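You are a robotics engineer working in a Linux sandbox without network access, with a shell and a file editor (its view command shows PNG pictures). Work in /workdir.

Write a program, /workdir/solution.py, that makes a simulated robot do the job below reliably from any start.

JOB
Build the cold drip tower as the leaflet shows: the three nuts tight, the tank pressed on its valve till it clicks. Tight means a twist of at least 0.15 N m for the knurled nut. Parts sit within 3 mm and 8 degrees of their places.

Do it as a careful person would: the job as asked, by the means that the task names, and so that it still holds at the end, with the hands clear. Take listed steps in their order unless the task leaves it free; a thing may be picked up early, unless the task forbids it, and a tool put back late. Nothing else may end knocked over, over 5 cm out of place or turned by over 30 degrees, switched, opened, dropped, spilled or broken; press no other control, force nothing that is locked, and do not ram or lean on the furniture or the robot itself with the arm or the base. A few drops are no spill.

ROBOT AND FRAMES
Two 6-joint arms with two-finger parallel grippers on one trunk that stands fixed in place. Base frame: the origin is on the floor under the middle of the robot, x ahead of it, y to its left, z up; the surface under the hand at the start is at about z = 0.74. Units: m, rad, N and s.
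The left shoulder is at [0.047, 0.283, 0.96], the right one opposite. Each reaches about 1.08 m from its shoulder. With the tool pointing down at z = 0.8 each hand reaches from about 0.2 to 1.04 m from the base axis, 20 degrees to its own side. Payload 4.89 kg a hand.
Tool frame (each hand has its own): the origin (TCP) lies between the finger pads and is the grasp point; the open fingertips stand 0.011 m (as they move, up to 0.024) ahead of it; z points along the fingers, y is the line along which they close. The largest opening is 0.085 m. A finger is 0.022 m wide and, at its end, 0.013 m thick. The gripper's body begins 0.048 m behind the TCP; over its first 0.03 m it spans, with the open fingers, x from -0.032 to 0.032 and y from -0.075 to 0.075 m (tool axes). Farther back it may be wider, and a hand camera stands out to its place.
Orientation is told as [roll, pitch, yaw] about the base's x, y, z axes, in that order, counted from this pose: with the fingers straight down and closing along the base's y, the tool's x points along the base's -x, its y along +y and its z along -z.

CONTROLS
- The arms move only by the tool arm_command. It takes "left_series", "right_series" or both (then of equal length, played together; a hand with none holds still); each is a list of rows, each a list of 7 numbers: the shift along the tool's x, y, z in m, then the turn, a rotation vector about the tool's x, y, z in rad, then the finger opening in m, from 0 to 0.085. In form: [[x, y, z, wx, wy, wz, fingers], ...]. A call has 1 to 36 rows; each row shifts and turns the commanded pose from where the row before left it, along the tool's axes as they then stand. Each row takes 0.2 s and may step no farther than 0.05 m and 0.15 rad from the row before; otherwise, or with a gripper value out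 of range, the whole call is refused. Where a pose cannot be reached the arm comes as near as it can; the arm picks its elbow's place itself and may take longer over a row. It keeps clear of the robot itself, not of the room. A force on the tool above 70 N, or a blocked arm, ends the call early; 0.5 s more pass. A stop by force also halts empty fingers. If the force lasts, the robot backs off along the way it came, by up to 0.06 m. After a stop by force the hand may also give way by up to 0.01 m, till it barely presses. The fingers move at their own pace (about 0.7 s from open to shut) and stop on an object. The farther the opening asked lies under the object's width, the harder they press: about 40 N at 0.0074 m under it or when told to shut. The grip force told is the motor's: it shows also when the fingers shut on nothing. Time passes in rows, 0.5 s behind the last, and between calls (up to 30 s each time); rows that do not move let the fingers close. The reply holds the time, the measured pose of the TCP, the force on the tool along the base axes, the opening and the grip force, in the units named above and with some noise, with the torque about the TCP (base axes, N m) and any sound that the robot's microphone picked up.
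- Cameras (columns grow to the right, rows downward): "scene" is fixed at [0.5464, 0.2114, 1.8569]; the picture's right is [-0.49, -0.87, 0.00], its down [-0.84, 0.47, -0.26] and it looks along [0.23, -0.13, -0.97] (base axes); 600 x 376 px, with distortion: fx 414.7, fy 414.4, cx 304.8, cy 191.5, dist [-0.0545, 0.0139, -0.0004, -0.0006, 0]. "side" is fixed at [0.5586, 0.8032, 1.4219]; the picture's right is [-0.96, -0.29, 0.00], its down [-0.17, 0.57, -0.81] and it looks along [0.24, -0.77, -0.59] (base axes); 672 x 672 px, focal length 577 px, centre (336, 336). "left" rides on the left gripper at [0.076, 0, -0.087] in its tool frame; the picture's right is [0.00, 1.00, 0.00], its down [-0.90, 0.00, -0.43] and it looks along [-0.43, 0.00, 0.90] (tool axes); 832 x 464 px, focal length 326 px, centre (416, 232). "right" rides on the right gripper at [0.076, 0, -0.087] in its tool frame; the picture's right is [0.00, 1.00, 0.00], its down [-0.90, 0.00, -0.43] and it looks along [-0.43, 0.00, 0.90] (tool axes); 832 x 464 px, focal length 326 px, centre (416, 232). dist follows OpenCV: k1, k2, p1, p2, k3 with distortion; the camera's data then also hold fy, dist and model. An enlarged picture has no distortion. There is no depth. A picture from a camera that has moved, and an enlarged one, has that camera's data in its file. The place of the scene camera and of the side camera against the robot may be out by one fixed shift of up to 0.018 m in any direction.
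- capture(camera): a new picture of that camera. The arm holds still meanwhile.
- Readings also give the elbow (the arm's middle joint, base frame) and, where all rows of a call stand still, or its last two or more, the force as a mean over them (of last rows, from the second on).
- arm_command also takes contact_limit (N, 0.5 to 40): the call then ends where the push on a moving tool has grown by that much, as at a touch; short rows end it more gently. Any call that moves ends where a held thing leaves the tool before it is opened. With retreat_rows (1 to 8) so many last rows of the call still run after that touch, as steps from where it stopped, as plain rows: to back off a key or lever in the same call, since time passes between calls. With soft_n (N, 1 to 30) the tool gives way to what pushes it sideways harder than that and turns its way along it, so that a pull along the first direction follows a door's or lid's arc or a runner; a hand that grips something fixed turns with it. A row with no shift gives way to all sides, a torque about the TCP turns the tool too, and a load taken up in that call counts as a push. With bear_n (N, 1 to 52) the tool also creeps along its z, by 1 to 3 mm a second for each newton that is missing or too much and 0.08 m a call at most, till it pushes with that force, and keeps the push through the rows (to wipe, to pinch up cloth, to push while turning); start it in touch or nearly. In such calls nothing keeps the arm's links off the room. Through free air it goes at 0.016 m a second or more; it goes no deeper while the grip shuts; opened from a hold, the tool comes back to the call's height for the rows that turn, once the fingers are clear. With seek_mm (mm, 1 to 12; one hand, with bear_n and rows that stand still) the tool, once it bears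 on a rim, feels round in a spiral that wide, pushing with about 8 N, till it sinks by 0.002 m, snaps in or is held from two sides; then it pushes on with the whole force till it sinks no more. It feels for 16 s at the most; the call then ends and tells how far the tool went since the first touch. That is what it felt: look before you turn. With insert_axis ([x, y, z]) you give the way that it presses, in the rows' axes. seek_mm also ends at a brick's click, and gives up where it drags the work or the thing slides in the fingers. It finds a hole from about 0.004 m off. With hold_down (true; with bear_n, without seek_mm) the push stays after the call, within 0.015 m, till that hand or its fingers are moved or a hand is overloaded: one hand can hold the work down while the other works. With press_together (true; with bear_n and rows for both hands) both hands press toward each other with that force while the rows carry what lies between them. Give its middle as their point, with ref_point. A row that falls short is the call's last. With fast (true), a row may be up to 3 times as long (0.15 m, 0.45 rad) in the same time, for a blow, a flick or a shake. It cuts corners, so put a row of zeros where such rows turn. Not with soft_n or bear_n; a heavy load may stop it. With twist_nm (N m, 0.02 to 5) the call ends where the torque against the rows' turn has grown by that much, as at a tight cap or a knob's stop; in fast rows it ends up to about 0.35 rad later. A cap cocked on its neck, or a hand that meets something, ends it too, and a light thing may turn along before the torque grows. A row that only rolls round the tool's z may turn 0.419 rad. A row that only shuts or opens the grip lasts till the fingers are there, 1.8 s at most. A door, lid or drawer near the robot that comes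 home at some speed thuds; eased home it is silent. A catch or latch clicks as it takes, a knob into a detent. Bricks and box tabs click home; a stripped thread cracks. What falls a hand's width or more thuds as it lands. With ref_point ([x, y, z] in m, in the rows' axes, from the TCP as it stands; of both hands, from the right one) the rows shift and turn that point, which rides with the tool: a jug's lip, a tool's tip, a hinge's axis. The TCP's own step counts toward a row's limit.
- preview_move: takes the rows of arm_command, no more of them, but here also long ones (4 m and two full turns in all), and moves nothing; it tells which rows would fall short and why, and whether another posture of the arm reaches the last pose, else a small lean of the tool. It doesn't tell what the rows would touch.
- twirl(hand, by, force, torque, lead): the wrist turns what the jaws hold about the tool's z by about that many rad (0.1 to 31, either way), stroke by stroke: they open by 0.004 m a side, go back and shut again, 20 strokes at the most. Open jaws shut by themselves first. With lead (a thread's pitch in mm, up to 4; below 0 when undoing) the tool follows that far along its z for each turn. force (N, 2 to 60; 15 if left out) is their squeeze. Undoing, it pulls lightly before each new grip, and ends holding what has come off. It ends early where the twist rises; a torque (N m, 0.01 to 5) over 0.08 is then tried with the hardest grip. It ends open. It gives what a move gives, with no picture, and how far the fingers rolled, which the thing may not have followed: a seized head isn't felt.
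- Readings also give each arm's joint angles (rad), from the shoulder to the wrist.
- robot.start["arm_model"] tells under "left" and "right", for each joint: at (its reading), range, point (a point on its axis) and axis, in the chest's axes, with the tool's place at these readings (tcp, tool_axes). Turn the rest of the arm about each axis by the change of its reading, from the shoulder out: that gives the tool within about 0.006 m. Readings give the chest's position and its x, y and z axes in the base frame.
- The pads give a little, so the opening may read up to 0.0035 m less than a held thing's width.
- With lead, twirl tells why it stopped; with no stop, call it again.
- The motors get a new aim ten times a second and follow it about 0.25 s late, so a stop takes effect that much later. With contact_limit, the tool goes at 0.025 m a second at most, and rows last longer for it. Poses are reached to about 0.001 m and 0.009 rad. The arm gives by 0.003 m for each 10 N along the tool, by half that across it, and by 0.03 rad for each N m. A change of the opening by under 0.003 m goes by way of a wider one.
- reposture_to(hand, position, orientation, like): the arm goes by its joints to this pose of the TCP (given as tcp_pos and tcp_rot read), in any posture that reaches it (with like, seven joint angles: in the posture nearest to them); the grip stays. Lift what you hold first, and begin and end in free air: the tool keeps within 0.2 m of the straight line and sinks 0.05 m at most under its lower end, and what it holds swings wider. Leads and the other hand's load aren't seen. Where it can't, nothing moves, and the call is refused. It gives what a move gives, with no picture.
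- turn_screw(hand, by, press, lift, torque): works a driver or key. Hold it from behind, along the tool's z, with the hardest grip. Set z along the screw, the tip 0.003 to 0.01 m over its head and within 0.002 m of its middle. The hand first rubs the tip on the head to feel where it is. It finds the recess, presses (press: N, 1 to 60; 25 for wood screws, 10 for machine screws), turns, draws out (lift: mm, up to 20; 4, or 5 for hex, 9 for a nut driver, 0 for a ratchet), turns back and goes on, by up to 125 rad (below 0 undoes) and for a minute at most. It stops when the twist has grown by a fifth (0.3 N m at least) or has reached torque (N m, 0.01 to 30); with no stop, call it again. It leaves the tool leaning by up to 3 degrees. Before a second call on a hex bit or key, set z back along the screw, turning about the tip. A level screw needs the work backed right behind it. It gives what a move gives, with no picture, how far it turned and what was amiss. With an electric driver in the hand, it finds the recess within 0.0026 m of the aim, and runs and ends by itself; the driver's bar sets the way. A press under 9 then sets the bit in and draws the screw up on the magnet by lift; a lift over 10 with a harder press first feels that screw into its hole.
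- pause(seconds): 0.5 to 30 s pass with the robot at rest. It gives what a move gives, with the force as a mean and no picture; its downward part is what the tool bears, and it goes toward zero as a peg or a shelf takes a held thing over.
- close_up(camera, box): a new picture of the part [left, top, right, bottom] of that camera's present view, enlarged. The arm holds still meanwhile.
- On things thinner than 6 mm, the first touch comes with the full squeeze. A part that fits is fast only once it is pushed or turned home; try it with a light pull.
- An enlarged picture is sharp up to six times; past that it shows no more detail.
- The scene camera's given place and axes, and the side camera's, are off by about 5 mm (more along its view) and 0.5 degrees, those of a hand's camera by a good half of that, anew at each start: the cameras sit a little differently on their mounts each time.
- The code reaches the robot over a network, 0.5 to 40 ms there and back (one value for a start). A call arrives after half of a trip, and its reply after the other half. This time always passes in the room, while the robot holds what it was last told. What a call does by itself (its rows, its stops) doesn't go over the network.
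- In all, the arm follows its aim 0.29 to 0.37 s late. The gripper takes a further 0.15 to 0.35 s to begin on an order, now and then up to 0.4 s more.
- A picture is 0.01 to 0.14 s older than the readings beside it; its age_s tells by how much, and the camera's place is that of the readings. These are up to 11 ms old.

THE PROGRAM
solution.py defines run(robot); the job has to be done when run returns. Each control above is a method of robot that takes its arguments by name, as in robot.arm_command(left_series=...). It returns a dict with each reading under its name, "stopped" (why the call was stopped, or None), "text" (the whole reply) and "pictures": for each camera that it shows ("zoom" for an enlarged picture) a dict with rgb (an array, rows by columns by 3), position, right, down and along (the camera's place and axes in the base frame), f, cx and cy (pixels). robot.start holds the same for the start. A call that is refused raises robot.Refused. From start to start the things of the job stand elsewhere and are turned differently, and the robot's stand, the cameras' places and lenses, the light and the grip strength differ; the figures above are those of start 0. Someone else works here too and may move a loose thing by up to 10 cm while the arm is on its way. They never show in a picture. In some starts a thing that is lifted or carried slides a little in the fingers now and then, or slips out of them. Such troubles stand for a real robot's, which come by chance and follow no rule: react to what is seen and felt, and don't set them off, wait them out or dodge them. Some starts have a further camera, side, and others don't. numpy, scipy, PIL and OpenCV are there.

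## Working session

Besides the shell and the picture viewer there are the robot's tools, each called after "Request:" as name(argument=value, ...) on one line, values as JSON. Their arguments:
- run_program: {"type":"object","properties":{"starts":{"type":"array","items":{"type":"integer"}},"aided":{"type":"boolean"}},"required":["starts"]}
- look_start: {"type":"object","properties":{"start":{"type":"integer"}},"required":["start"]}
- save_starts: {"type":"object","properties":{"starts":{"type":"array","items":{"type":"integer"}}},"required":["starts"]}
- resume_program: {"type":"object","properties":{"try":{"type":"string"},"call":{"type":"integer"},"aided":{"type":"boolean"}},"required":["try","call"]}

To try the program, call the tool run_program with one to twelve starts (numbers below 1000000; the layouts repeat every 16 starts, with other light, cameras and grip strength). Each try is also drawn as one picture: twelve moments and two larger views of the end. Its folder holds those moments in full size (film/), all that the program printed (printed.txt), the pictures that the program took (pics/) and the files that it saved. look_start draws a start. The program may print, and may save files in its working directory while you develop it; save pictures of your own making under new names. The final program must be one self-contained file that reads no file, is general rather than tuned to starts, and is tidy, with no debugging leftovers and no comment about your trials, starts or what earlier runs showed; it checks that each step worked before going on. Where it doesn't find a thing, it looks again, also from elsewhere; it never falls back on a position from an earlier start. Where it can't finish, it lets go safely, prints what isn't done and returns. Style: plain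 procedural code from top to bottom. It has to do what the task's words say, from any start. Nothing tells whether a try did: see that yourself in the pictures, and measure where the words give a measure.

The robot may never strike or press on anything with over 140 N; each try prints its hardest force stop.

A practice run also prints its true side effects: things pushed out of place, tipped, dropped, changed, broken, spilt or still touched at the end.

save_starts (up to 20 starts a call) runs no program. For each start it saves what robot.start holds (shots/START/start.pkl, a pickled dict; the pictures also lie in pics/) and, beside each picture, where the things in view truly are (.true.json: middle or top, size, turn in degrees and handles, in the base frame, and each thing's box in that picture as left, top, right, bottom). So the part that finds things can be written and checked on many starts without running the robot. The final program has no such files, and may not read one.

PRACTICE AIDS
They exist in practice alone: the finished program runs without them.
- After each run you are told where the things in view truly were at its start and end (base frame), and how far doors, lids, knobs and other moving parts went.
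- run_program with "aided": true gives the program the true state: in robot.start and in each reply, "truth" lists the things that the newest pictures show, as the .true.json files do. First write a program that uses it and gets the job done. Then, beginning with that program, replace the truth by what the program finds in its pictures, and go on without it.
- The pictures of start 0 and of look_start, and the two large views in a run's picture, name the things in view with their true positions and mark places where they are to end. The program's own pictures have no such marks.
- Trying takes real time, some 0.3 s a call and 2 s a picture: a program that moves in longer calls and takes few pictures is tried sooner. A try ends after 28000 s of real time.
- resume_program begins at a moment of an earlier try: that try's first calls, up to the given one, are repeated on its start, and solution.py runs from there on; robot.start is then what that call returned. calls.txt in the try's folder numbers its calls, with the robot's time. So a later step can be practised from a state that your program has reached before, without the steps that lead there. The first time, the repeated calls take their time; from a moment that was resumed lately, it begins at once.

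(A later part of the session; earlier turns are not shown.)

```bash
cd /workdir/dev; cat p8_steps.py; cat p3_arm.py
```

```text
# ---------------------------------------------------------------- making room

def spots_for(thing, rest, floors):
    """The poses in which a part would rest wholly on one of these floors, each a map of room and a height."""
    outside = np.unique(np.round(points_of(thing, rest)[:, :2] / CELL).astype(int), axis=0)
    cells = np.argwhere((np.abs(GRID[::3, ::3, 1]) < 0.5) & (GRID[::3, ::3, 0] < 0.9)) * 3
    poses = []
    for room, height in floors:
        under = np.clip(cells[:, None] + outside, 0, np.array(room.shape) - 1)
        poses += [shifted(rest, GRID[i, j] + UP * (height - TABLE)) for i, j in cells[room[under[..., 0], under[..., 1]].min(1) > 0.007]]
    return poses


def gap_between(thing, pose, other):
    """About how far a part in this pose would be from another, seen from above."""
    points = placed(inverse(pose), points_of(other))
    return prism_distance(max(thing.shape, key=lambda prism: prism[3])[:6] + (-1, 1), points).min()


def put_down(job, thing, rest):
    """Brings a part to rest like this on a free spot that is easy to reach. Tells whether it did."""
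    poses = spots_for(thing, rest, [(job.table_room, TABLE), (job.tray_room, TABLE + 0.005)])
    spots = np.array([placed(pose, middle_of(thing)) for pose in poses]).reshape(-1, 3) * [1, 1, 0] + UP * (TABLE + 0.021)
    size = max(prism[3] for prism in thing.shape) if lean_of(rest) < 1 else middle_of(thing)[2] + 0.02
    room = parts_distance(job, spots, [thing]) - size
    from_site = np.linalg.norm(spots - placed(job.site, [0, 0.015, 0.021]), axis=1) - size
    costs = 2 * np.clip(1 - room / 0.06, 0, 1) + 3 * np.clip(1 - from_site / 0.2, 0, 1) + 5 * np.abs(spots[:, 0] - 0.72)
    costs += np.linalg.norm(spots - thing.pose[0], axis=1)
    tried = []
    for k in np.argsort(costs):
        if room[k] > 0.012 and from_site[k] > 0.1 and len(tried) < 8 and all(np.linalg.norm(spots[k] - spot) > 0.06 for spot in tried):
            tried.append(spots[k])
            there = SimpleNamespace(**dict(vars(thing), pose=poses[k]))
            if lean_of(rest) < 1 or choose_grasp(job, there, place_at(upright(*spots[k, :2], TABLE + 0.005), 24)):
                if move(job, thing, place_at(poses[k], 1 if 'deck' in thing.name else 24)):
                    return True
    return False


def set_aside(job, thing):
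    """Stands a part on a free spot; one that has fallen and can't be stood up as it lies is laid there. Tells whether it was."""
    if not holds(job, thing) and choose_grasp(job, thing) is None:
        return False
    rests = [upright(0, 0, 0, yaw_of(thing.pose))]
    if thing.name in LYING:
        rests += [shifted(resting(thing, np.radians(LYING[thing.name][0]), yaw), 0.005 * UP) for yaw in (np.pi, np.pi / 2, -np.pi / 2)]
    return any(put_down(job, thing, rest) for rest in rests)


def awkward_parts(job, steps, site):
    """The parts that would be under the base or out of the hands' reach, if the tower were built on this site."""
    base, poses = job.things[0], [thing.pose for thing in job.things]
    awkward = [thing for thing, _ in steps if gap_between(base, site, thing) < 0.012]
    base.pose = site
    for thing in awkward:
        thing.pose = None
    for thing, place in steps:
        if thing.pose is not None and choose_grasp(job, thing) is None:
            awkward.append(thing)
        thing.pose = seat_of(place)
    for thing, pose in zip(job.things, poses):
        thing.pose = pose
    return awkward


def nut_reach(site):
    """The reach to spare for a hand that comes straight down on the farthest nut of a tower on this site."""
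    over = [(placed(site, np.array([*POSTS[0], 290]) * MM), FINGERS_DOWN)]
    return max(body_balls(hand, postures_of(hand, over), np.zeros((1, 4)))[2][0] for hand in SIDE)


def choose_site(job, steps):
    """A pose for the base where both hands can work on the tower, and the parts that must make way for it."""
    base, options = job.things[0], []
    sites = [pose for pose in spots_for(base, upright(0, 0, 0, -np.pi / 2), [(job.table_room, TABLE)])
             if pose[0][0] > 0.675 and abs(pose[0][1]) < 0.25 and nut_reach(pose) > 0.012]
    costs = np.zeros(len(sites))
    for k, site in enumerate(sites):
        costs[k] = 4 * abs(site[0][0] - 0.735) + 3 * abs(site[0][1] - 0.04)
        for thing, _ in steps:
            away = thing.pose[0] - site[0]
            if abs(away[1]) < 0.2:
                gap = gap_between(base, site, thing)
                crowding = 1 if gap < 0.012 else 0.6 * max(1 - gap / 0.08, away[0] > 0 and abs(away[1]) < 0.09)
                costs[k] += crowding * (3 if thing.name == 'valve' or 'deck' in thing.name else 1)
    for k in np.argsort(costs):
        if len(options) < 3 and all(np.linalg.norm(sites[k][0] - site[0]) > 0.03 for site, _ in options):
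            options.append((sites[k], awkward_parts(job, steps, sites[k])))
            if not options[-1][1]:
                break
    if not options:
        raise RuntimeError('there is no room for the tower')
    return min(options, key=lambda option: sum(3 if thing.name == 'valve' or 'deck' in thing.name else 1 for thing in option[1]))


# ---------------------------------------------------------------- the steps of the leaflet

def leaflet_steps(job):
    """Each part with its place, in the order of the leaflet."""
    base, carafe, dark_deck, cup, sieve, plate, pale_deck, valve, tank, lid = (named(job, name)[0] for name in (
        'base', 'carafe', 'dark deck', 'cup', 'sieve', 'plate', 'pale deck', 'valve', 'tank', 'lid'))
    dark_legs, pale_legs = (sorted(named(job, name), key=lambda leg: -leg.pose[0][1]) for name in ('dark leg', 'pale leg'))
    steps = [(carafe, place_on([base], 20, 6.2, 6))]
    steps += [(leg, place_on([base], 20, 14, 12, 4, post)) for leg, post in zip(dark_legs, POSTS)]
    steps += [(dark_deck, place_on(dark_legs, 100, 24, 4, 1)), (cup, place_on([dark_deck], -14.3, 24.3, 5)),
              (sieve, place_on([cup], 4.3, 61.7, 3, fall=22)), (plate, place_on([cup], 60, 6, 4))]
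    steps += [(leg, place_on([under], 110, 14, 12, 4, tilt=0.3)) for leg, under in zip(pale_legs, dark_legs)]
    steps += [(pale_deck, place_on(pale_legs, 85, 22, 4, 1))]
    steps += [(nut, place_on([leg], 102, 5, 3, short=3.7)) for nut, leg in zip(named(job, 'nut'), pale_legs)]
    return steps + [(valve, place_on([pale_deck], -10.4, 20.4, 5, fall=5)), (tank, place_on([valve], 32, 9.6, 8, short=4)),
                    (lid, place_on([tank], 72.8, 5.8, 4))]


def build(job):
    survey(job)
    base, steps = job.things[0], leaflet_steps(job)
    job.site, awkward = choose_site(job, steps)
    for thing, place in [(base, place_at(job.site, 1))] + steps:
        awkward = [other for other in awkward if other is not thing and not set_aside(job, other)]
        for attempt in range(4):
            if move(job, thing, place):
                break
            if attempt == 3 or not set_aside(job, thing):
                raise RuntimeError(f'the {thing.name} does not go into its place')
        if thing.name == 'nut':
            tighten(job, thing, named(job, 'pale deck')[0])
        if thing.name == 'tank':
            press_home(job, thing, place)
        thing.built = True
        print(f'The {thing.name} is in place.')


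def clear_hands(job):
    """Sets down what is still held and takes both hands away."""
    for thing in job.things:
        if holds(job, thing):
            straight(job, thing.hand, shifted(job.aim[thing.hand], UP * (TABLE - 0.01 - thing.pose[0][2])), 0.004, contact_limit=3)
            let_go(job, thing, thing.hand)
    for hand in SIDE:
        stand_back(job, hand)


def run(robot):
    names = [name for name in COLOURS for _ in range(3 if name in ('dark leg', 'pale leg', 'nut') else 1)]
    job = SimpleNamespace(robot=robot, reply=robot.start, searches=0, bumps=0, leaflet=1.03, right_edge=-0.48, clicked=set(),
                          gap={hand: OPEN for hand in SIDE}, mount={hand: np.zeros(6) for hand in SIDE},
                          things=[SimpleNamespace(name=name, shape=SHAPES[name], pose=None, hand=None, built=False, barred=[]) for name in names])
    job.aim = {hand: tool_pose(job, hand) for hand in SIDE}
    for work in build, clear_hands:
        try:
            work(job)
        except (RuntimeError, robot.Refused) as trouble:
            print(f'Stopped: {trouble}. Not in place:', ', '.join(thing.name for thing in job.things if not thing.built))
# ---------------------------------------------------------------- reach and clearance

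FINGERS_DOWN = np.diag([-1.0, 1.0, -1.0])
CAMERA = np.array([0.0767, 0, -0.0863]), Rotation.from_matrix([[0, -0.9027, -0.4304], [1, 0, 0], [0, -0.4304, 0.9027]]).as_matrix()
OPEN = 0.085
UPPER_ARM, FOREARM, LONGEST = 0.425, 0.392, 0.813


def fingertip(gap):
    """How far the fingertips stand ahead of the TCP at this opening."""
    return np.sqrt(0.05715 ** 2 - (gap / 2 - 0.0059) ** 2) - 0.033


def hand_balls(gap):
    """Balls (x, y, z, radius) in the tool frame that fill the gripper and its camera."""
    y, z = gap / 2 / MM, fingertip(gap) / MM
    half = [(x, y + 3.5, z - back, 4) for x in (-8, 0, 8) for back in (3, 10, 18, 26, 34)]
    half += [(x, y + 8.5, z - back, 5) for x in (-5, 5) for back in (12, 22, 32)]
    half += [(0, y + 8, z - 47, 14), (0, y + 24, z - 50, 12), (0, y / 2 + 10, z / 2 - 62, 18), (0, 12, -65, 19), (0, 28, -88, 21)]
    half += [(x, 68, -back, 9) for x in (-7, 7) for back in (41, 55, 70, 85)]
    body = [(82, 0, -98, 23), (50, 0, -117, 13), (-44, 0, -101, 27)] + [(0, 0, -back, 41) for back in (128, 165, 205, 242, 268)]
    return np.array(half + [(x, -y, z, r) for x, y, z, r in half] + body) * MM


def shape_balls(shape):
    """Small balls spread over a shape."""
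    points = []
    for prism in shape:
        kind, x, y, half_x, _, _, z0, z1 = prism
        if kind != HOLE:
            rim = outline(prism)[0]
            rim = rim[::len(rim) // int(np.clip(half_x / 0.003, 4, 22))]
            rim = np.vstack([rim, (rim[::2] + [x, y]) / 2, [[x, y]]]) if half_x > 0.03 else rim
            points += [np.column_stack([rim, np.full(len(rim), z)]) for z in np.linspace(z0, z1, 2 + int((z1 - z0) / 0.03))]
    points = np.vstack(points)
    return np.column_stack([points, np.zeros(len(points))])


def arm_axes(hand, tips, ways):
    """For TCP places and tool directions: the shoulder, the wrist, the normal of the arm's plane, and the wrist's middle link."""
    shoulder = np.array([0.06, 0.42 * SIDE[hand], 0.96])
    wrist = tips - 0.242 * ways
    out = wrist - shoulder
    bearing = np.arctan2(out[:, 1], out[:, 0]) + SIDE[hand] * np.arcsin(np.minimum(0.134 / np.hypot(out[:, 0], out[:, 1]), 1))
    across = np.column_stack([-np.sin(bearing), np.cos(bearing), np.zeros(len(out))])
    return shoulder, wrist, across, unit(np.cross(ways, across))


def postures_of(hand, poses):
    """Poses as rows of place, tool direction and roll of the last joint; such rows can be blended."""
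    tips, frames = np.array([p for p, _ in poses]), np.array([r for _, r in poses])
    link = arm_axes(hand, tips, frames[:, :, 2])[3]
    roll = np.arctan2((link * frames[:, :, 1]).sum(1), -(link * frames[:, :, 0]).sum(1))
    return np.column_stack([tips, frames[:, :, 2], roll])


def frames_of(hand, postures):
    ways, roll = unit(postures[:, 3:6]), postures[:, 6:]
    link = arm_axes(hand, postures[:, :3], ways)[3]
    x = -np.cos(roll) * link - np.sin(roll) * np.cross(ways, link)
    return np.stack([x, np.cross(ways, x), ways], 2)


def body_balls(hand, postures, balls):
    """Centres and radii of the balls of hand and arm in each posture, and how far within reach each posture is."""
    frames = frames_of(hand, postures)
    shoulder, wrist, across, link = arm_axes(hand, postures[:, :3], frames[:, :, 2])
    outward, bend = across * SIDE[hand], wrist - 0.1 * link
    end = bend + 0.134 * outward
    length = np.linalg.norm(end - shoulder, axis=1, keepdims=True)
    cosine = np.clip((UPPER_ARM ** 2 + length ** 2 - FOREARM ** 2) / (2 * UPPER_ARM * length), -1, 1)
    elbow = shoulder + UPPER_ARM * (cosine * (end - shoulder) + np.sqrt(1 - cosine ** 2) * np.cross(end - shoulder, across)) / length
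    arm = [wrist - 0.05 * link, bend, bend - 0.025 * link, bend + 0.05 * outward, bend + 0.1 * outward, end + 0.025 * outward]
    arm += [end + (elbow - end) * k / 7 for k in range(8)] + [elbow - 0.138 * outward]
    centres = np.concatenate([postures[:, None, :3] + balls[:, :3] @ frames.transpose(0, 2, 1), np.stack(arm, 1)], 1)
    radii = np.concatenate([balls[:, 3], [0.045, 0.047, 0.053, 0.056, 0.06, 0.06] + [0.07] * 9])
    spare = np.min([LONGEST - length[:, 0], length[:, 0] - 0.3, 0.2 * (2.9 - np.abs(postures[:, 6])),
                    0.2 * (0.9 - np.abs((frames[:, :, 2] * across).sum(1)))], 0)
    return centres, radii, spare


def parts_distance(job, points, skip=()):
    """The distance from points to all parts that stand about but those to skip, up to 0.14 m."""
    distance = np.full(points.shape[:-1], 0.14)
    for thing in job.things:
        if thing.pose is not None and not thing.hand and all(thing is not other for other in skip):
            local = placed(inverse(thing.pose), points)
            near = prism_distance(bounds(thing.shape), local) < distance
            if near.any():
                own = np.min([prism_distance(prism, local[near]) for prism in thing.shape if prism[0] != HOLE], 0)
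                distance[near] = np.minimum(distance[near], own)
    return distance


def room_distance(job, points, skip=()):
    """The distance from points to the table, the wall, the leaning leaflet, the shelf right of the table, and the parts."""
    x, y, z = np.moveaxis(points, -1, 0)
    leaflet = np.maximum(0.85 * (job.leaflet - x) + 0.52 * (z - TABLE), 0.05 - y)
    shelf = np.linalg.norm(np.maximum([0.828 - x, y - job.right_edge + 0.025, z - 0.875], 0), axis=0)
    return np.min([np.maximum(z - TABLE, 0.57 - x), 1.24 - x, leaflet, shelf, parts_distance(job, points, skip)], 0)


def loaded_balls(job, hand):
    """The balls of a hand as it is now, with what it holds."""
    balls = [hand_balls(max(job.reply[hand + '_finger_gap'], job.gap[hand]))]
    for thing in job.things:
        if thing.hand == hand:
            load = shape_balls(thing.shape)
            balls.append(np.column_stack([placed(thing.grasp, load[:, :3]), load[:, 3]]))
    return np.vstack(balls)


def arm_now(job, hand):
    centres, radii, _ = body_balls(hand, postures_of(hand, [job.aim[hand]]), loaded_balls(job, hand))
    return centres[0], radii


def clearance(job, hand, postures, balls, skip=(), other=None):
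    """For each posture: the room left round hand and arm, and the reach to spare. other holds the other arm's balls."""
    centres, radii, spare = body_balls(hand, postures, balls)
    room = np.full(len(postures), -1.0)
    good = spare > -0.01
    if good.any():
        room[good] = (room_distance(job, centres[good], skip) - radii).min(1)
    if good.any() and other is not None:
        mine, theirs = radii > 0.008, other[1] > 0.008
        apart = cdist(centres[good][:, mine].reshape(-1, 3), other[0][theirs]) - other[1][theirs]
        room[good] = np.minimum(room[good], (apart.min(1).reshape(good.sum(), -1) - radii[mine]).min(1) - 0.03)
    return room, spare


def blend(corners, stride=0.02):
    """Postures at even steps along the straight pieces between corner postures."""
    pieces = [corners[:1]]
    for a, b in zip(corners, corners[1:]):
        pieces.append(np.linspace(a, b, 2 + int(travel_length(b - a) / stride))[1:])
    return np.vstack(pieces)


def travel_length(step):
    return np.maximum(np.linalg.norm(step[..., :3], axis=-1), 0.4 * np.linalg.norm(step[..., 3:], axis=-1))


def vias_near(end, far, size, random):
    """Postures above and round one end of a way, some of them turned towards its other end."""
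    vias = end + (far - end) * random.random((40, 1)) ** 3 * 0.5
    vias[:, :3] += size * random.random((40, 1)) * (UP + random.random((40, 1)) * random.normal([-0.5, 0, -0.5], [0.8, 0.8, 0.4], (40, 3)))
    vias[:, 3] += 2 * size * random.random(40) ** 3
    vias[:, 3:6] = unit(vias[:, 3:6])
    return vias


def find_path(job, hand, goal):
    """The corner postures of a short way to the goal that stays within reach and well clear of everything, or None.

    A part that is carried stays over the table.
    """
    random = np.random.default_rng(0)
    ends, balls, other = postures_of(hand, [job.aim[hand], goal]), loaded_balls(job, hand), arm_now(job, OTHER[hand])
    end_room, end_spare = clearance(job, hand, ends, balls, other=other)
    nearest = min(0.66, ends[:, 0].min()) if any(thing.hand == hand for thing in job.things) else 0

    def is_free(start, stop):
        postures = blend(np.array([start, stop]))
        away = np.linalg.norm(postures[:, None, :3] - ends[:, :3], axis=2)
        needed = np.minimum(margin, (end_room - MM + 0.25 * np.maximum(away - 0.02, 0)).min(1))
        return (stop[0] >= nearest and (body_balls(hand, postures, balls[:1])[2] >= min(0, end_spare.min() - MM)).all()
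                and (clearance(job, hand, postures, balls, other=other)[0] >= needed).all())

    if end_room[1] < -MM:
        return None
    for margin, size in ((0.035, 0.15), (0.025, 0.25), (0.014, 0.3), (0.005, 0.3)):
        if is_free(*ends):
            return ends
        firsts, lasts = ([end] + [via for via in vias_near(end, far, size, random) if is_free(end, via)] for end, far in (ends, ends[::-1]))
        paths = np.array([[ends[0], first, last, ends[1]] for first in firsts for last in lasts])
        order = np.argsort(travel_length(np.diff(paths, axis=1)).sum(1))
        for corners in paths[order[np.unique(np.geomspace(1, len(order), 60).astype(int)) - 1]]:
            if is_free(*corners[1:3]):
                return corners
    return None


# ---------------------------------------------------------------- moving the arms

def tool_pose(job, hand):
    """The measured pose of a TCP."""
    return np.array(job.reply[hand + '_tcp_pos']), Rotation.from_euler('xyz', job.reply[hand + '_tcp_rot']).as_matrix() @ FINGERS_DOWN


def take_reply(job, hand, reply, resync=False):
    """Keeps the readings; after a call that didn't run as given, the commanded pose is the measured one."""
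    job.reply = reply
    now = tool_pose(job, hand)
    astray = np.linalg.norm(now[0] - job.aim[hand][0]) > 0.008 or np.linalg.norm(turn_of(now[1].T @ job.aim[hand][1])) > 0.03
    if resync or astray or reply['stopped'] or 'short by' in reply['text']:
        job.aim[hand] = now
    for thing in job.things:
        if thing.hand == hand:
            thing.pose = chain(now, thing.grasp)
            if 'snap' in reply['text'] or 'click' in reply['text']:
                job.clicked.add(thing.name)


def follow(job, hand, poses, rest=0, **options):
    """Runs through the poses, one a row, and then rests for some rows. Returns why it was stopped, or None."""
    poses = list(poses) + [poses[-1]] * rest
    for first in range(0, len(poses), 36):
        rows = []
        for pose in poses[first:first + 36]:
            shift, rotation = chain(inverse(job.aim[hand]), pose)
            rows.append([float(v) for v in (*shift, *turn_of(rotation), job.gap[hand])])
            job.aim[hand] = pose
        take_reply(job, hand, job.robot.arm_command(**{hand + '_series': rows}, **options))
        if job.reply['stopped'] or job.aim[hand] is not pose:
            return job.reply['stopped'] or 'the arm fell short'
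    return None


def straight(job, hand, goal, stride=0.02, **options):
    """Moves the TCP to a pose on a straight line."""
    start = job.aim[hand]
    shift, spin = goal[0] - start[0], turn_of(start[1].T @ goal[1])
    count = 1 + int(max(np.linalg.norm(shift) / stride, np.linalg.norm(spin) / min(10 * stride, 0.14)))
    return follow(job, hand, [(start[0] + shift * k, start[1] @ turn(spin * k)) for k in np.arange(1, count + 1) / count], **options)


def travel(job, hand, goal, rest=2):
    """Moves the TCP to a pose round all that is in the way. Tells whether it got there."""
    corners = find_path(job, hand, goal)
    if corners is None:
        return False
    postures = blend(corners, 0.03 if any(thing.hand == hand for thing in job.things) else 0.045)
    poses = list(zip(postures[:, :3], frames_of(hand, postures)))
    rows = []
    for a, b in zip(poses, poses[1:]):
        spin = turn_of(a[1].T @ b[1])
        count = 1 + int(np.linalg.norm(spin) / 0.145)
        rows += [(a[0] + (b[0] - a[0]) * k, a[1] @ turn(spin * k)) for k in np.arange(1, count + 1) / count]
    stopped = follow(job, hand, rows, rest)
    if stopped and ('limit' in stopped or 'blocked' in stopped or np.linalg.norm(job.reply[hand + '_wrist_force']) > 25):
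        job.bumps += 1
        if job.bumps == 3:
            raise RuntimeError('the arm keeps meeting something unseen')
    return stopped is None


def settle(job, hand, goal, point=np.zeros(3)):
    """Brings a point of the tool's frame as near to its goal as the motors' small steps allow."""
    for allowed in np.linspace(0.4, 0.8, 7) * MM:
        now = tool_pose(job, hand)
        error, spin = placed(goal, point) - placed(now, point), turn_of(goal[1] @ now[1].T)
        spin *= np.abs(spin) > 12 * allowed
        if np.linalg.norm(error * [1, 1, 0.3]) < allowed and not spin.any():
            return
        frame = turn(0.75 * spin) @ job.aim[hand][1]
        straight(job, hand, (placed(job.aim[hand], point) + 0.8 * error - frame @ point, frame), rest=1)


def grip(job, hand, gap):
    """Sets the opening and returns what it then reads."""
    job.gap[hand] = float(np.clip(gap, 0, OPEN))
    follow(job, hand, [job.aim[hand]])
    return job.reply[hand + '_finger_gap']
```

```bash
cd /workdir/dev; cat p4_look.py p4b_find.py
```

```text
# ---------------------------------------------------------------- taking pictures

WIDTH, HEIGHT, FOCAL = 832, 464, 326.4


def hand_shape(gap):
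    """The gripper as prisms in the tool frame, to tell what it hides."""
    y, z = gap / 2 / MM, fingertip(gap) / MM
    shape = [slab(19, 40, 1, -90, -47), disc(39, -290, -90)]
    for side in (1, -1):
        shape += [slab(12, 7.5, 1, z - 38, z + 1, (0, side * (y + 6.3))), slab(19, 17, 1, z - 62, z - 38, (0, side * (y + 14))),
                  slab(19, y / 2 + 3, 1, -70, z - 52, (0, side * (y / 2 + 10))), slab(15, 9, 1, -90, -31, (0, side * 68))]
    return shape


def picture_of(job, hand, reply):
    """The picture in a reply, with the pose of its camera and of both grippers."""
    data = reply['pictures'].get('zoom') or reply['pictures'][hand]
    frame = Rotation.from_matrix(np.column_stack([data['right'], data['down'], data['along']])).as_matrix()
    return {'camera': on_mount((np.array(data['position']), frame), job.mount[hand]), 'f': data['f'], 'cx': data['cx'], 'cy': data['cy'],
            'hand': hand, 'tool': tool_pose(job, hand), 'image': cv2.GaussianBlur(data['rgb'].astype(np.float32), (0, 0), 0.7),
            'hands': [(hand_shape(job.reply[name + '_finger_gap']), tool_pose(job, name)) for name in SIDE]}


def capture(job, hand):
    return picture_of(job, hand, job.robot.capture(camera=hand))


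def look(job, hand, points, border=0.008):
    """An enlarged picture from a hand's camera that takes in these points and a border round them."""
    local = placed(inverse(chain(tool_pose(job, hand), CAMERA)), points)
    size = np.array([WIDTH, HEIGHT])
    pixels = np.clip(local[:, :2] / np.maximum(local[:, 2:], 0.02) * FOCAL + size / 2, 0, size)
    box = size * np.clip(((np.ptp(pixels, axis=0) + 2 * border * FOCAL / max(local[:, 2].mean(), 0.05)) / size).max(), 1 / 6, 1)
    corner = np.clip((pixels.min(0) + pixels.max(0) - box) / 2, 0, size - box)
    return picture_of(job, hand, job.robot.close_up(camera=hand, box=[int(v) for v in (*corner, *(corner + box))]))


def points_of(thing, pose=None):
    return placed(pose or thing.pose, shape_balls(thing.shape)[:, :3])


def viewpoints(point, elevations, distances):
    """Tool poses whose camera sees the point from all round."""
    poses = []
    for heading in np.radians(np.arange(-150, 151, 12)):
        for elevation in np.radians(elevations):
            sight = np.array([np.cos(heading) * np.cos(elevation), np.sin(heading) * np.cos(elevation), -np.sin(elevation)])
            for aside in (0.3, 0.6):
                frame = tool_frame(heading, np.pi / 2 - elevation - aside)
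                poses += [(point - sight * distance - frame @ CAMERA[0], frame) for distance in distances]
    return poses


def watch(job, hand, point, elevations, distances, wish, skip=(), other=None):
    """Brings a hand's camera to where it sees the point freely. wish rates the directions from which it may look."""
    other = other or arm_now(job, OTHER[hand])
    poses = [job.aim[hand]] + viewpoints(point, elevations, distances)
    postures = postures_of(hand, poses)
    room, spare = clearance(job, hand, postures, hand_balls(OPEN), other=other)
    cameras = [chain(pose, CAMERA) for pose in poses]
    back = np.array([camera[0] for camera in cameras]) - point
    ray = point + unit(back)[:, None] * np.linspace(0.025, 0.25, 16)[:, None]
    free = np.minimum(room_distance(job, ray, skip).min(1),
                      (cdist(ray.reshape(-1, 3), other[0]) - other[1]).min(1).reshape(len(ray), -1).min(1))
    cost = 2 * np.clip(1 - free / 0.012, 0, 2) - wish(unit(back)) + np.linalg.norm(back, axis=1) + 0.3 * np.clip(1 - room / 0.05, 0, 1)
    cost += 0.5 * travel_length(postures - postures[0]) + 0.25 * (np.arange(len(poses)) > 0)
    cost[(room < 0.022) | (spare < 0.005)] = np.inf
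    local = placed(inverse(cameras[0]), point)
    elevation = np.degrees(np.arcsin(unit(back[0])[2]))
    if (np.abs(local[:2]) > np.array([0.4, 0.38]) * local[2]).any() or not min(elevations) - 6 < elevation < max(elevations) + 8 \
            or not 0.8 * min(distances) < local[2] < 1.15 * max(distances):
        cost[0] = np.inf
    job.gap[hand] = OPEN
    for k in np.argsort(cost)[:3]:
        if np.isfinite(cost[k]) and (k == 0 or travel(job, hand, poses[k])):
            return True
    return False


# ---------------------------------------------------------------- finding the parts

# the prisms of a part that show its colour, and that colour against the table's: log red/green, log blue/green, log brightness
COLOURS = {
    'base': ([0], (-0.17, -0.11, -0.25)),
    'dark deck': ([0], (0.35, -0.27, -0.7)),
    'pale deck': ([0], (0.22, -0.42, -0.2)),
    'dark leg': ([0], (0.4, -0.35, -1.3)),
    'pale leg': ([0], (0.26, -0.5, -0.55)),
    'cup': ([0], (0.53, -1.1, -1.05)),
    'carafe': ([1], (-0.6, -0.8, -0.7)),
    'tank': ([1], (-0.33, 0.22, -0.75)),
    'lid': ([1], (0.36, -0.29, -0.85)),
    'valve': ([2, 3], (0.23, -0.95, -0.5)),
    'nut': ([1], (0.24, -0.9, -0.45)),
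    'plate': ([1], (0, 0, 0.2)),
    'sieve': ([0, 2], (0, 0, -0.1)),
}
# the leans in which a part that has fallen over comes to rest
LYING = {'carafe': (90, 180), 'tank': (90, 180), 'cup': (97, 80, 180), 'sieve': (104,), 'dark leg': (90,), 'pale leg': (90,),
         'nut': (90, 57, 180), 'valve': (90, 64, 133, 180)}
TRAY_COLOUR = (-0.14, 0.17, -0.55)
PLAIN, SURE, SEEN = 0.8, 0.68, 0.55  # the quality that a fit needs: from afar, from close by, and where the part is expected
CELL = 0.004
GRID = np.stack(np.meshgrid(np.arange(0.604, 1.2, CELL), np.arange(-0.58, 0.58, CELL), TABLE, indexing='ij'), -1)[:, :, 0]


def cells_near(point, radius):
    return np.linalg.norm((GRID - point)[..., :2], axis=2) < radius


def at_cells(values, points):
    """The values of a map over the grid under these points."""
    cells = np.clip(np.round((points[..., :2] - GRID[0, 0, :2]) / CELL).astype(int), 0, np.array(values.shape) - 1)
    return values[cells[..., 0], cells[..., 1]]


def log_colours(rgb):
    red, green, blue = np.moveaxis(np.log(rgb + 6), -1, 0)
    return np.stack([red - green, blue - green, green], -1)


def table_colour(pictures):
    """The colour that a camera gives the table, which is the brightest large thing in its wide pictures."""
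    points = GRID[:100:4, ::4].reshape(-1, 3)
    colours = np.vstack([log_colours(sample(p['image'], project(p, points[in_view(p, points, [])])[None])[0]) for p in pictures])
    return np.median(colours[colours[:, 2] > np.percentile(colours[:, 2], 60)], 0)


def likeness(job, picture, colour):
    """How well each pixel matches a colour, from 0 to 1."""
    if 'colours' not in picture:
        picture['colours'] = log_colours(picture['image']) - job.white[picture['hand']]
    spread = 0.045 + 0.16 * np.hypot(colour[0], colour[1])
    off = (picture['colours'] - np.float32(colour)) / np.float32([spread, spread, 0.8])
    return np.exp(-0.5 * (off ** 2).sum(2))


def roughness(picture):
    light = np.log(picture['image'][..., 1] + 10)
    return np.clip(cv2.GaussianBlur(np.abs(light - cv2.GaussianBlur(light, (0, 0), 2)), (0, 0), 1.5) / 0.03, 0, 1)


def masked(picture, values, blockers):
    """Two layers: the values of a picture's pixels where none of the blockers shows, and 1 there; elsewhere both are 0."""
    mask = np.ones(picture['image'].shape[:2], np.uint8)
    for shape, pose in blockers + picture['hands']:
        for prism in shape:
            rim = perimeter(prism)[::4]
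            points = placed(pose, np.column_stack([np.tile(rim, (2, 1)), np.repeat(prism[6:], len(rim))]))
            points = points[placed(inverse(picture['camera']), points)[:, 2] > 0.02]
            if prism[0] != HOLE and len(points) > 2:
                cv2.fillConvexPoly(mask, cv2.convexHull(project(picture, points).astype(np.int32)), 0)
    mask = cv2.erode(mask, np.ones((5, 5), np.uint8))
    return np.dstack([values * mask, mask]).astype(np.float32)


def mean_over_views(pictures, maps, points):
    """For each group of points: the mean of the masked maps at their pixels. It counts less where little is seen."""
    total = 0
    for picture, layers in zip(pictures, maps):
        pixels = project(picture, points.reshape(-1, *points.shape[-2:]))
        total = total + np.vstack([cv2.remap(layers, part[..., 0], part[..., 1], cv2.INTER_LINEAR).mean(1)
                                   for part in np.array_split(pixels, 1 + len(pixels) // 30000)])
    return (total[:, 0] / (total[:, 1] + 0.25)).reshape(points.shape[:-2])


def blockers_of(job, but=()):
    return [(thing.shape, thing.pose) for thing in job.things if thing.pose is not None and all(thing is not other for other in but)]


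def resting_poses(thing, lean, height):
    """The poses in which a part can rest with this lean on a floor at about this height, relative to its spot on the table."""
    yaws = np.radians(np.arange(0, 360, 12)) if thing.name in FLOORS or 0 < lean < 180 else [0]
    heights = (0.003, 0.021) if 'deck' in thing.name else (0.002,)
    return [shifted(resting(thing, np.radians(lean), yaw), (height + z) * UP) for z in heights for yaw in yaws]


def colour_points(thing):
    """Points of a part that show its colour."""
    prisms, points = COLOURS[thing.name][0], []
    for prism in (thing.shape[k] for k in prisms):
        rim = outline(prism)[0]
        rim = rim[np.linspace(0, len(rim), 24 // len(prisms), endpoint=False).astype(int)] - prism[1:3]
        inset = 1 if thing.name in ('carafe', 'plate') else max(0.7, 1 - 0.006 / prism[3])
        points.append(np.column_stack([rim * inset + prism[1:3], np.resize(np.linspace(*prism[6:], 11)[1::2], len(rim))]))
    return np.vstack(points)


def candidates(job, pictures, thing, rests, allowed, blockers):
    """The poses in which the part's colour points fall best on its colour, with their scores, the best first."""
    points = colour_points(thing)
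    maps = [likeness(job, picture, COLOURS[thing.name][1]) for picture in pictures]
    if thing.name in ('plate', 'sieve'):
        maps = [values ** 0.125 * roughness(picture) for values, picture in zip(maps, pictures)]
    maps = [masked(picture, values, blockers) for picture, values in zip(pictures, maps)]
    middle, reach = points.mean(0), np.ptp(points[:, :2], axis=0).max() / 2
    rough = mean_over_views(pictures, maps, GRID[:, :, None] + placed(rests[0], middle)[2] * UP)
    rough = ndimage.uniform_filter(rough, 1 + 2 * int(reach / CELL + 0.5)) * allowed
    spots = GRID.reshape(-1, 3)[np.argsort(-rough, axis=None)[:300 if len(rests) > 1 else 2000]]
    rests = [shifted(rest, -(rest[1] @ middle) * [1, 1, 0]) for rest in rests]
    scores = mean_over_views(pictures, maps, spots[:, None] + np.array([placed(rest, points) for rest in rests])[:, None])
    found = []
    for k, spot in zip(*np.unravel_index(np.argsort(-scores, axis=None)[:3000], scores.shape)):
        if len(found) < 8 and scores[k, spot] > 0.05 and all(
                np.linalg.norm(spots[spot] - spots[other]) > max(reach, 0.015) or np.trace(rests[k][1].T @ rests[j][1]) < 2.4
                for j, other in found):
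            found.append((k, spot))
    return [(scores[k, spot], shifted(rests[k], spots[spot])) for k, spot in found]


def refit(job, pictures, thing, pose, shift, lean, spin):
    """Fits a part that is about at this pose. A round part keeps its turn."""
    spread = [shift, shift, shift, lean, lean, spin * (thing.name in ANGULAR)]
    return fit(pictures, thing.shape, pose, spread, blockers_of(job, [thing]), pose[1], pose[0] + pose[1] @ middle_of(thing))


def find(job, pictures, thing, allowed, leans=(0,), floor=None, close=()):
    """The best fit of a part that rests with one of these leans in the allowed cells, on the table or on a floor of the tower.

    It is fitted in the close pictures, if any.
    """
    height, below = 0, [thing]
    if floor:
        height = floor.pose[0][2] + floor.shape[0][7] - TABLE
        below += [floor] + [other for other in job.things if other.pose and other.pose[0][2] < TABLE + height - 0.03]
        allowed = allowed & (prism_distance(floor.shape[0][:6] + (-1, 1), placed(inverse(floor.pose), GRID)) < 0)
    allowed = allowed & (parts_distance(job, GRID + (height + 0.015) * UP, below) > 0.004)
    best, worth = SimpleNamespace(quality=0), 0
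    for lean in leans:
        for score, pose in candidates(job, pictures, thing, resting_poses(thing, lean, height), allowed, blockers_of(job, below)):
            if score > worth:
                found = refit(job, close or pictures, thing, pose, *((4 * MM, 0.15, 0.07) if 0 < lean < 180 else (3 * MM, 0.02, 0.07)))
                if found.quality ** 2 * score > worth:
                    best, worth = found, found.quality ** 2 * score
    if worth:
        spins = (0, -0.52, 0.52) if thing.name == 'dark leg' else (0,)
        again = max((refit(job, close or pictures, thing, chain(best.pose, upright(0, 0, 0, spin)), 2 * MM, 0.03, 0.02 + 0.3 * max(spins))
                     for spin in spins), key=lambda one: one.quality)
        best = again if again.quality > best.quality - 0.02 else best
    return best
```

```bash
cd /workdir/dev; cat p5_grasp.py p6_survey.py
```

```text
# ---------------------------------------------------------------- choosing how to hold a part

# the width between the fingers (for a deck: where the inner finger bears), the height of the pads' lowest corner,
# and the tilts of the tool that suit the part
TILTS = (0, 15, 30, 38, 42, 46, 50, 57)
GRIPS = {
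    'base': (70.5, 20, (0, 12, 25, 40)),
    'carafe': (57.5, 48, TILTS),
    'dark leg': (10, 101, TILTS),
    'dark deck': (20.9, -5, TILTS),
    'cup': (46, 46, TILTS),
    'sieve': (12, 41, TILTS),
    'plate': (14, 10, TILTS),
    'pale leg': (20, 58, TILTS),
    'pale deck': (6.8, 5.5, (45,)),
    'nut': (24, 2.5, TILTS),
    'valve': (32, 17, TILTS),
    'tank': (58, 48, TILTS),
    'lid': (14, 10.5, TILTS),
}
# for a part that has fallen over: the width between the fingers, where on its axis they close, and the hand's heading against that axis
FALLEN_GRIPS = {
    'carafe': [(57.5, 62, 0)],
    'tank': [(58, 62, 0)],
    'cup': [(46, 58, 0)],
    'sieve': [(12, 48, 0)],
    'dark leg': [(20, 82, 0), (20, 50, 0), (20, 20, 0)],
    'pale leg': [(20, 70, 0), (20, 45, 0), (20, 20, 0)],
    'nut': [(24, 18, 0), (16, 8, 90), (21, 8, 75), (24, 8, 60), (26, 12, 15), (26, 10, 30), (26, 9, 45)],
    'valve': [(32, 37, 0), (32, 26, 0)],
}
DECK_EDGES = (73.1, 69, 38.9, 69)


def tool_frame(heading, tilt):
    return turn(UP * heading) @ turn([0, -tilt, 0]) @ FINGERS_DOWN


def grasp_option(at, heading, tilt, low, width, slack, shift):
    """A way to hold a part: the tool's pose in the part's frame, the width held, and the opening to come down with."""
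    frame = tool_frame(heading, tilt)
    middle = np.array([at[0], at[1], low + 0.011 * (np.cos(tilt) + abs(np.sin(tilt)))])
    return SimpleNamespace(pose=(middle - (fingertip(width) - 0.011) * frame[:, 2] + shift, frame),
                           cost=abs(tilt) + 0.1 * (tilt < 0) + 100 * np.linalg.norm(shift), width=width, opening=min(width + 2 * slack, OPEN))


def fallen_options(thing):
    """The ways to hold a part that lies on its side or stands on its head: with the pads just off the floor, or else with their ends."""
    axis, floor, options = thing.pose[1][:, 2], max(points_of(thing)[:, 2].min(), TABLE), []
    on_head = axis[2] < -0.9
    grips = [grip for grip in FALLEN_GRIPS[thing.name] if abs(axis[2]) < 0.3 or not grip[2]]
    for rank, (width, along, skew) in enumerate(grips):
        middle = placed(thing.pose, UP * along * MM)
        headings = np.arange(0, 360, 15) if on_head else np.unique(np.array([skew, -skew, 180 + skew, 180 - skew]) % 360)
        for tilt in np.radians(TILTS + tuple(-tilt for tilt in TILTS[1:])):
            deep = max(middle[2] - 0.011 * (np.cos(tilt) + abs(np.sin(tilt))), floor + 0.003)
            for low, cost in [(deep, rank)] + [(middle[2] - 0.0045, rank + 3)] * int(abs(tilt) < 0.3):
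                for heading in np.arctan2(axis[1], axis[0]) + np.radians(headings):
                    options.append(grasp_option(middle, heading, tilt, low, width * MM, 6 * MM, 0))
                    options[-1].pose = chain(inverse(thing.pose), options[-1].pose)
                    options[-1].cost += cost
    return options


def grasp_options(thing, headings):
    """Round parts are held across their middle, from so many headings; a deck is held between its middle hole and an edge."""
    if lean_of(thing.pose) > 0.8:
        return fallen_options(thing)
    width, low, tilts = GRIPS[thing.name]
    low = max(low, 1.5) if thing.pose[0][2] < TABLE + 0.015 else low
    tilts, options = np.radians(sorted(set(tilts) | {-tilt for tilt in tilts})), []
    for tilt in tilts:
        if 'deck' in thing.name:
            slack, shift = (2, 0.5) if thing.name == 'pale deck' else (5, 0)
            for quarter, edge in enumerate(DECK_EDGES):
                way = turn(UP * quarter * np.pi / 2)[:, 1] * MM
                options += [grasp_option(way * (edge + width) / 2, quarter * np.pi / 2 + flip, tilt, low * MM,
                                         (edge - width) * MM, slack * MM, way * shift) for flip in (0, np.pi)]
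        else:
            count = 4 if thing.name == 'dark leg' else headings
            shifts = (0, min(0.3 * width, 8) * MM) if tilt > 0.9 else (0,)
            slack = 5 if thing.name in ('base', 'nut') else 9
            options += [grasp_option((0, 0), heading, tilt, low * MM, width * MM, slack * MM, -shift * turn(UP * heading)[:, 0])
                        for heading in np.arange(count) * 2 * np.pi / count for shift in shifts]
    if thing.name == 'base':  # it is heavy, and hangs steadiest when the fingers close across it at a slant
        for option in options:
            option.cost += 4 * abs(1 - 2 * option.pose[1][0, 1] ** 2)
    return options


def hover_height(thing):
    """How far over its grasp the open hand is well clear of the part."""
    return max(bounds(thing.shape)[7] - GRIPS[thing.name][1] * MM + 0.02, 0.045)


def pose_costs(job, hand, poses, opening, rise, skip):
    """How awkward each tool pose is, together with the way straight up from it; infinite where it can't be done."""
    postures = postures_of(hand, [shifted(pose, UP * rise * k) for pose in poses for k in (0, 0.5, 1)])
    centres, radii, spare = body_balls(hand, postures, hand_balls(opening))
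    spare = spare.reshape(-1, 3).min(1)
    costs, good = np.full(len(poses), np.inf), spare > 0.002
    if good.any():
        room = (room_distance(job, centres[np.repeat(good, 3)], skip) - radii).reshape(good.sum(), 3, -1)
        crowding = (np.clip(1 - room / 0.025, 0, 1) ** 2).max(1) @ np.where(radii > 0.008, 1.0, 0.03)
        lowest = centres[::3][good]
        on_rim = at_cells(job.rims, lowest) & (lowest[..., 2] - radii < TABLE + 0.011)
        cost = crowding + 0.6 * on_rim.sum(1) + np.clip(1 - spare[good] / 0.035, 0, 1) + 0.1 * np.abs(postures[::3, 6][good])
        costs[good] = np.where((room - np.where(radii > 0.008, 4 * MM, 0)).min((1, 2)) > -0.5 * MM, cost, np.inf)
    return costs


def best_placing(job, hand, thing, grasp, width, place):
    """The cost and the pose of the best of a part's turns at its place, when held with this tool pose."""
    poses = [chain(place.pose, upright(0, 0, 0, 2 * np.pi * k / place.turns)) for k in range(place.turns)]
    tools = [shifted(chain(pose, grasp), UP * place.fall) for pose in poses]
    costs = pose_costs(job, hand, tools, min(width + 0.008, OPEN), max(place.depth + 0.012 - place.fall, 0.03), [thing])
    costs[[lean_of((None, -frame)) > place.tilt + 0.1 for _, frame in tools]] = np.inf
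    return costs.min(), poses[costs.argmin()]


def best_grasp(job, thing, place, options):
    best = np.inf, None
    skip = [] if thing.name == 'base' else [thing]
    for hand in SIDE:
        costs = np.full(len(options), np.inf)
        for opening in {option.opening for option in options}:
            same = [k for k, option in enumerate(options) if option.opening == opening]
            poses = [chain(thing.pose, options[k].pose) for k in same]
            costs[same] = pose_costs(job, hand, poses, opening, hover_height(thing), skip)
        costs += [option.cost for option in options]
        for at, frame in thing.barred:
            if np.linalg.norm(at - thing.pose[0]) < 0.15:
                costs += [2 * (frame[:, 1] @ thing.pose[1] @ option.pose[1][:, 1]) ** 4 for option in options]
        tried = set()
        for k in np.argsort(costs):
            kind = tuple(np.round([options[k].width, options[k].pose[0][2], *options[k].pose[1][2]], 3))
            if costs[k] >= best[0] or (place and place.turns == 24 and kind in tried):
                continue
            tried.add(kind)
            total = costs[k] + (best_placing(job, hand, thing, options[k].pose, options[k].width, place)[0] if place else 0)
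            if total < best[0]:
                best = total, (hand, options[k])
    return best[1]


def choose_grasp(job, thing, place=None):
    """The hand and the grasp that suit both the part where it is and its place, or None."""
    return best_grasp(job, thing, place, grasp_options(thing, 24)) or best_grasp(job, thing, place, grasp_options(thing, 72))


# ---------------------------------------------------------------- surveying the table

# where each hand takes its wide pictures: x, y, heading, tilt
STATIONS = {'left': [(0.68, 0.36, 0, 0), (0.74, 0.36, -1.2, 0), (0.74, 0.16, 0, 0), (0.86, 0.12, 0, 0.3)],
            'right': [(0.74, -0.16, 0, 0), (0.92, -0.32, 0, 0.3), (0.74, -0.36, 1.2, 0), (0.68, -0.36, 0, 0)]}
PADS = [slab(0.01, 2.68, 0.005, -26.2, 8.2, (10.8, 47.53 * side)) for side in (1, -1)]
MOUNT_SPREAD = np.array([3, 3, 4, 5, 5, 5]) * MM


def stand_back(job, hand):
    """Takes an empty hand out of the way."""
    goal = np.array([0.52, 0.36 * SIDE[hand], 1.05]), FINGERS_DOWN
    if np.linalg.norm(job.aim[hand][0] - goal[0]) > 0.01:
        travel(job, hand, goal, rest=0)


def take_round(job, ahead=0.0):
    """Wide pictures of the whole table, from both hands."""
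    pictures = []
    for hand in SIDE:
        stand_back(job, OTHER[hand])
        job.gap[hand] = OPEN
        for x, y, heading, tilt in STATIONS[hand]:
            if travel(job, hand, (np.array([x + ahead, y, 1.08 - abs(ahead)]), tool_frame(heading, tilt))):
                pictures.append(capture(job, hand))
    return pictures


def fit_pads(picture):
    """The edges of the open finger pads in a picture, held against where the pads truly are."""
    eye, axes = picture['camera']
    found = max((fit([dict(picture, hands=[])], PADS, shifted(picture['tool'], axes[:, 2] * depth), MOUNT_SPREAD, axes=axes, pivot=eye)
                 for depth in (0, -0.008, 0.008)), key=lambda one: one.quality)
    found.pose = picture['tool']
    return found


def calibrate(job, pictures, fits=()):
    """Finds how the cameras sit on their mounts, from the open finger pads in the pictures and from the fits of parts."""
    pads = []
    for hand in SIDE:
        found = [fit_pads(picture) for picture in pictures if picture['hand'] == hand]
        pads += [one for one in found if one.quality > max(other.quality for other in found) - 0.07]
    errors = adjust(pads + list(fits), [np.zeros(6)] * len(pads) + [[0.01, 0.01, 0.01, 0.03, 0.03, 0.03]] * len(fits), MOUNT_SPREAD)
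    for hand in SIDE:
        job.mount[hand] = job.mount[hand] + errors[hand]
    for picture in pictures:
        picture['camera'] = on_mount(picture['camera'], errors[picture['hand']])


def named(job, name):
    return [thing for thing in job.things if thing.name == name]


def on_ground(job, pictures, maps):
    """For each cell of the grid: the mean of the pictures' maps there."""
    maps = [masked(picture, values, blockers_of(job)) for picture, values in zip(pictures, maps)]
    return mean_over_views(pictures, maps, GRID[:, :, None] + 0.003 * UP)


def bare_table(job, pictures):
    return on_ground(job, pictures, [likeness(job, picture, (0, 0, -0.2)) ** 0.3 for picture in pictures]) > 0.45


def rectangle(border):
    return cv2.boxPoints(cv2.minAreaRect(border)).round().astype(np.int32)


def filled_out(cells, least, hull):
    """The hulls of those patches of cells that have at least this area."""
    hulls = np.zeros(cells.shape, np.uint8)
    for border in cv2.findContours(ndimage.binary_opening(cells, iterations=2).astype(np.uint8), cv2.RETR_EXTERNAL, cv2.CHAIN_APPROX_NONE)[0]:
        if cv2.contourArea(border) * CELL ** 2 > least:
            cv2.fillConvexPoly(hulls, hull(border), 1)
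    return hulls > 0


def table_top(job, leaflet):
    """The cells of the table, without those behind this x on the leaflet's side."""
    return job.on_table & ((GRID[..., 0] < leaflet) | (GRID[..., 1] < 0.04))


def map_ground(job, pictures):
    """For each cell of the grid: how far the bare table reaches round it, how far the flat floor of a tray, and whether it is a rim."""
    table = bare_table(job, pictures)
    tray = on_ground(job, pictures, [likeness(job, picture, TRAY_COLOUR) ** 0.5 * (1 - roughness(picture)) for picture in pictures]) > 0.3
    tray &= ~table
    floors = tray.copy()
    for thing in job.things:
        local, ground = placed(inverse(thing.pose), GRID), table if thing.pose[0][2] < TABLE + 0.012 else floors
        ground |= np.min([prism_distance(prism[:6] + (-1, 1), local) for prism in thing.shape], 0) < 0.012
    floors = filled_out(floors, 0.003, rectangle)
    table &= (GRID[..., 0] < 1.0) & ~ndimage.binary_dilation(floors, iterations=2)
    job.rims = ndimage.binary_dilation(floors, iterations=4) & ~floors
    job.table_room, job.tray_room = (CELL * ndimage.distance_transform_edt(np.pad(ndimage.median_filter(bare, 3), 1))[1:-1, 1:-1]
                                     for bare in (table, tray))


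def survey(job):
    """Finds all parts, and where the table and the trays are bare."""
    pictures = take_round(job)
    calibrate(job, pictures)
    job.white = {hand: table_colour([picture for picture in pictures if picture['hand'] == hand]) for hand in SIDE}
    job.on_table = filled_out(bare_table(job, pictures), 0.05, cv2.convexHull)
    job.right_edge = GRID[job.on_table][:, 1].min()
    for _ in range(2):
        fits = []
        for thing in job.things:
            fits.append(find(job, pictures, thing, table_top(job, 1.015)))
            thing.pose = fits[-1].pose if fits[-1].quality > SURE else None
        calibrate(job, pictures, [found for found in fits if found.quality > SURE])
    for thing, found in zip(job.things, fits):
        thing.pose = thing.pose and found.pose
    for thing, found in zip(job.things, fits):
        if found.quality < PLAIN:
            look_again(job, thing)
    for legs in named(job, 'dark leg'), named(job, 'pale leg'):
        legs.sort(key=lambda leg: leg.pose[0][1])
        row = legs[-1].pose[0] - legs[0].pose[0]
        for leg in legs:
            leg.pose = upright(*leg.pose[0], np.arctan2(row[1], row[0]))
    map_ground(job, pictures)


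def look_closely(job, thing):
    """Enlarged pictures of a part from two sides."""
    middle, pictures = placed(thing.pose, middle_of(thing)), []
    hand = 'left' if middle[1] > 0 else 'right'
    stand_back(job, OTHER[hand])
    for side in (1, -1):
        if watch(job, hand, middle, (35, 50, 65), (0.22, 0.28, 0.34), lambda way: side * way[:, 1], [thing]):
            pictures.append(look(job, hand, points_of(thing), 0.02))
    return pictures


def look_again(job, thing):
    """Searches for a part that isn't where it was: standing near by, or else resting in any way on the table, the base or a deck."""
    job.searches += 1
    pictures, allowed, leans = [], table_top(job, 1.11), (0,) + LYING.get(thing.name, ())
    searches = [(cells_near(thing.pose[0], 0.13), (0,), None)] if thing.pose else []
    floors = [other for other in job.things if other.name in FLOORS and thing.name not in FLOORS and other.pose and thing.pose]
    searches += [(True, leans, floor) for floor in [None] + floors + [None]]
    for ahead in (0, -0.05, 0.05) * (job.searches < 12):
        pictures += take_round(job, ahead)
        for cells, guesses, floor in searches:
            thing.pose = None
            guess = find(job, pictures, thing, allowed & cells, guesses, floor)
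            if guess.quality > 0.4:
                thing.pose, near = guess.pose, cells_near(placed(guess.pose, colour_points(thing).mean(0)), 0.025)
                close = look_closely(job, thing)
                found = find(job, pictures, thing, near, leans, floor, close)
                if found.quality and close:
                    found.quality = np.mean([refit(job, [picture], thing, found.pose, 0.7 * MM, 0.015, 0.01).quality for picture in close])
                if found.quality > (SEEN if guess.quality > PLAIN else SURE):
                    thing.pose, points = found.pose, points_of(thing, found.pose)
                    job.leaflet = max(job.leaflet, points[points[:, 1] > 0.05, 0].max(initial=0) + 0.01)
                    return
                allowed &= ~near
    raise RuntimeError(f'the {thing.name} is nowhere to be seen')
```

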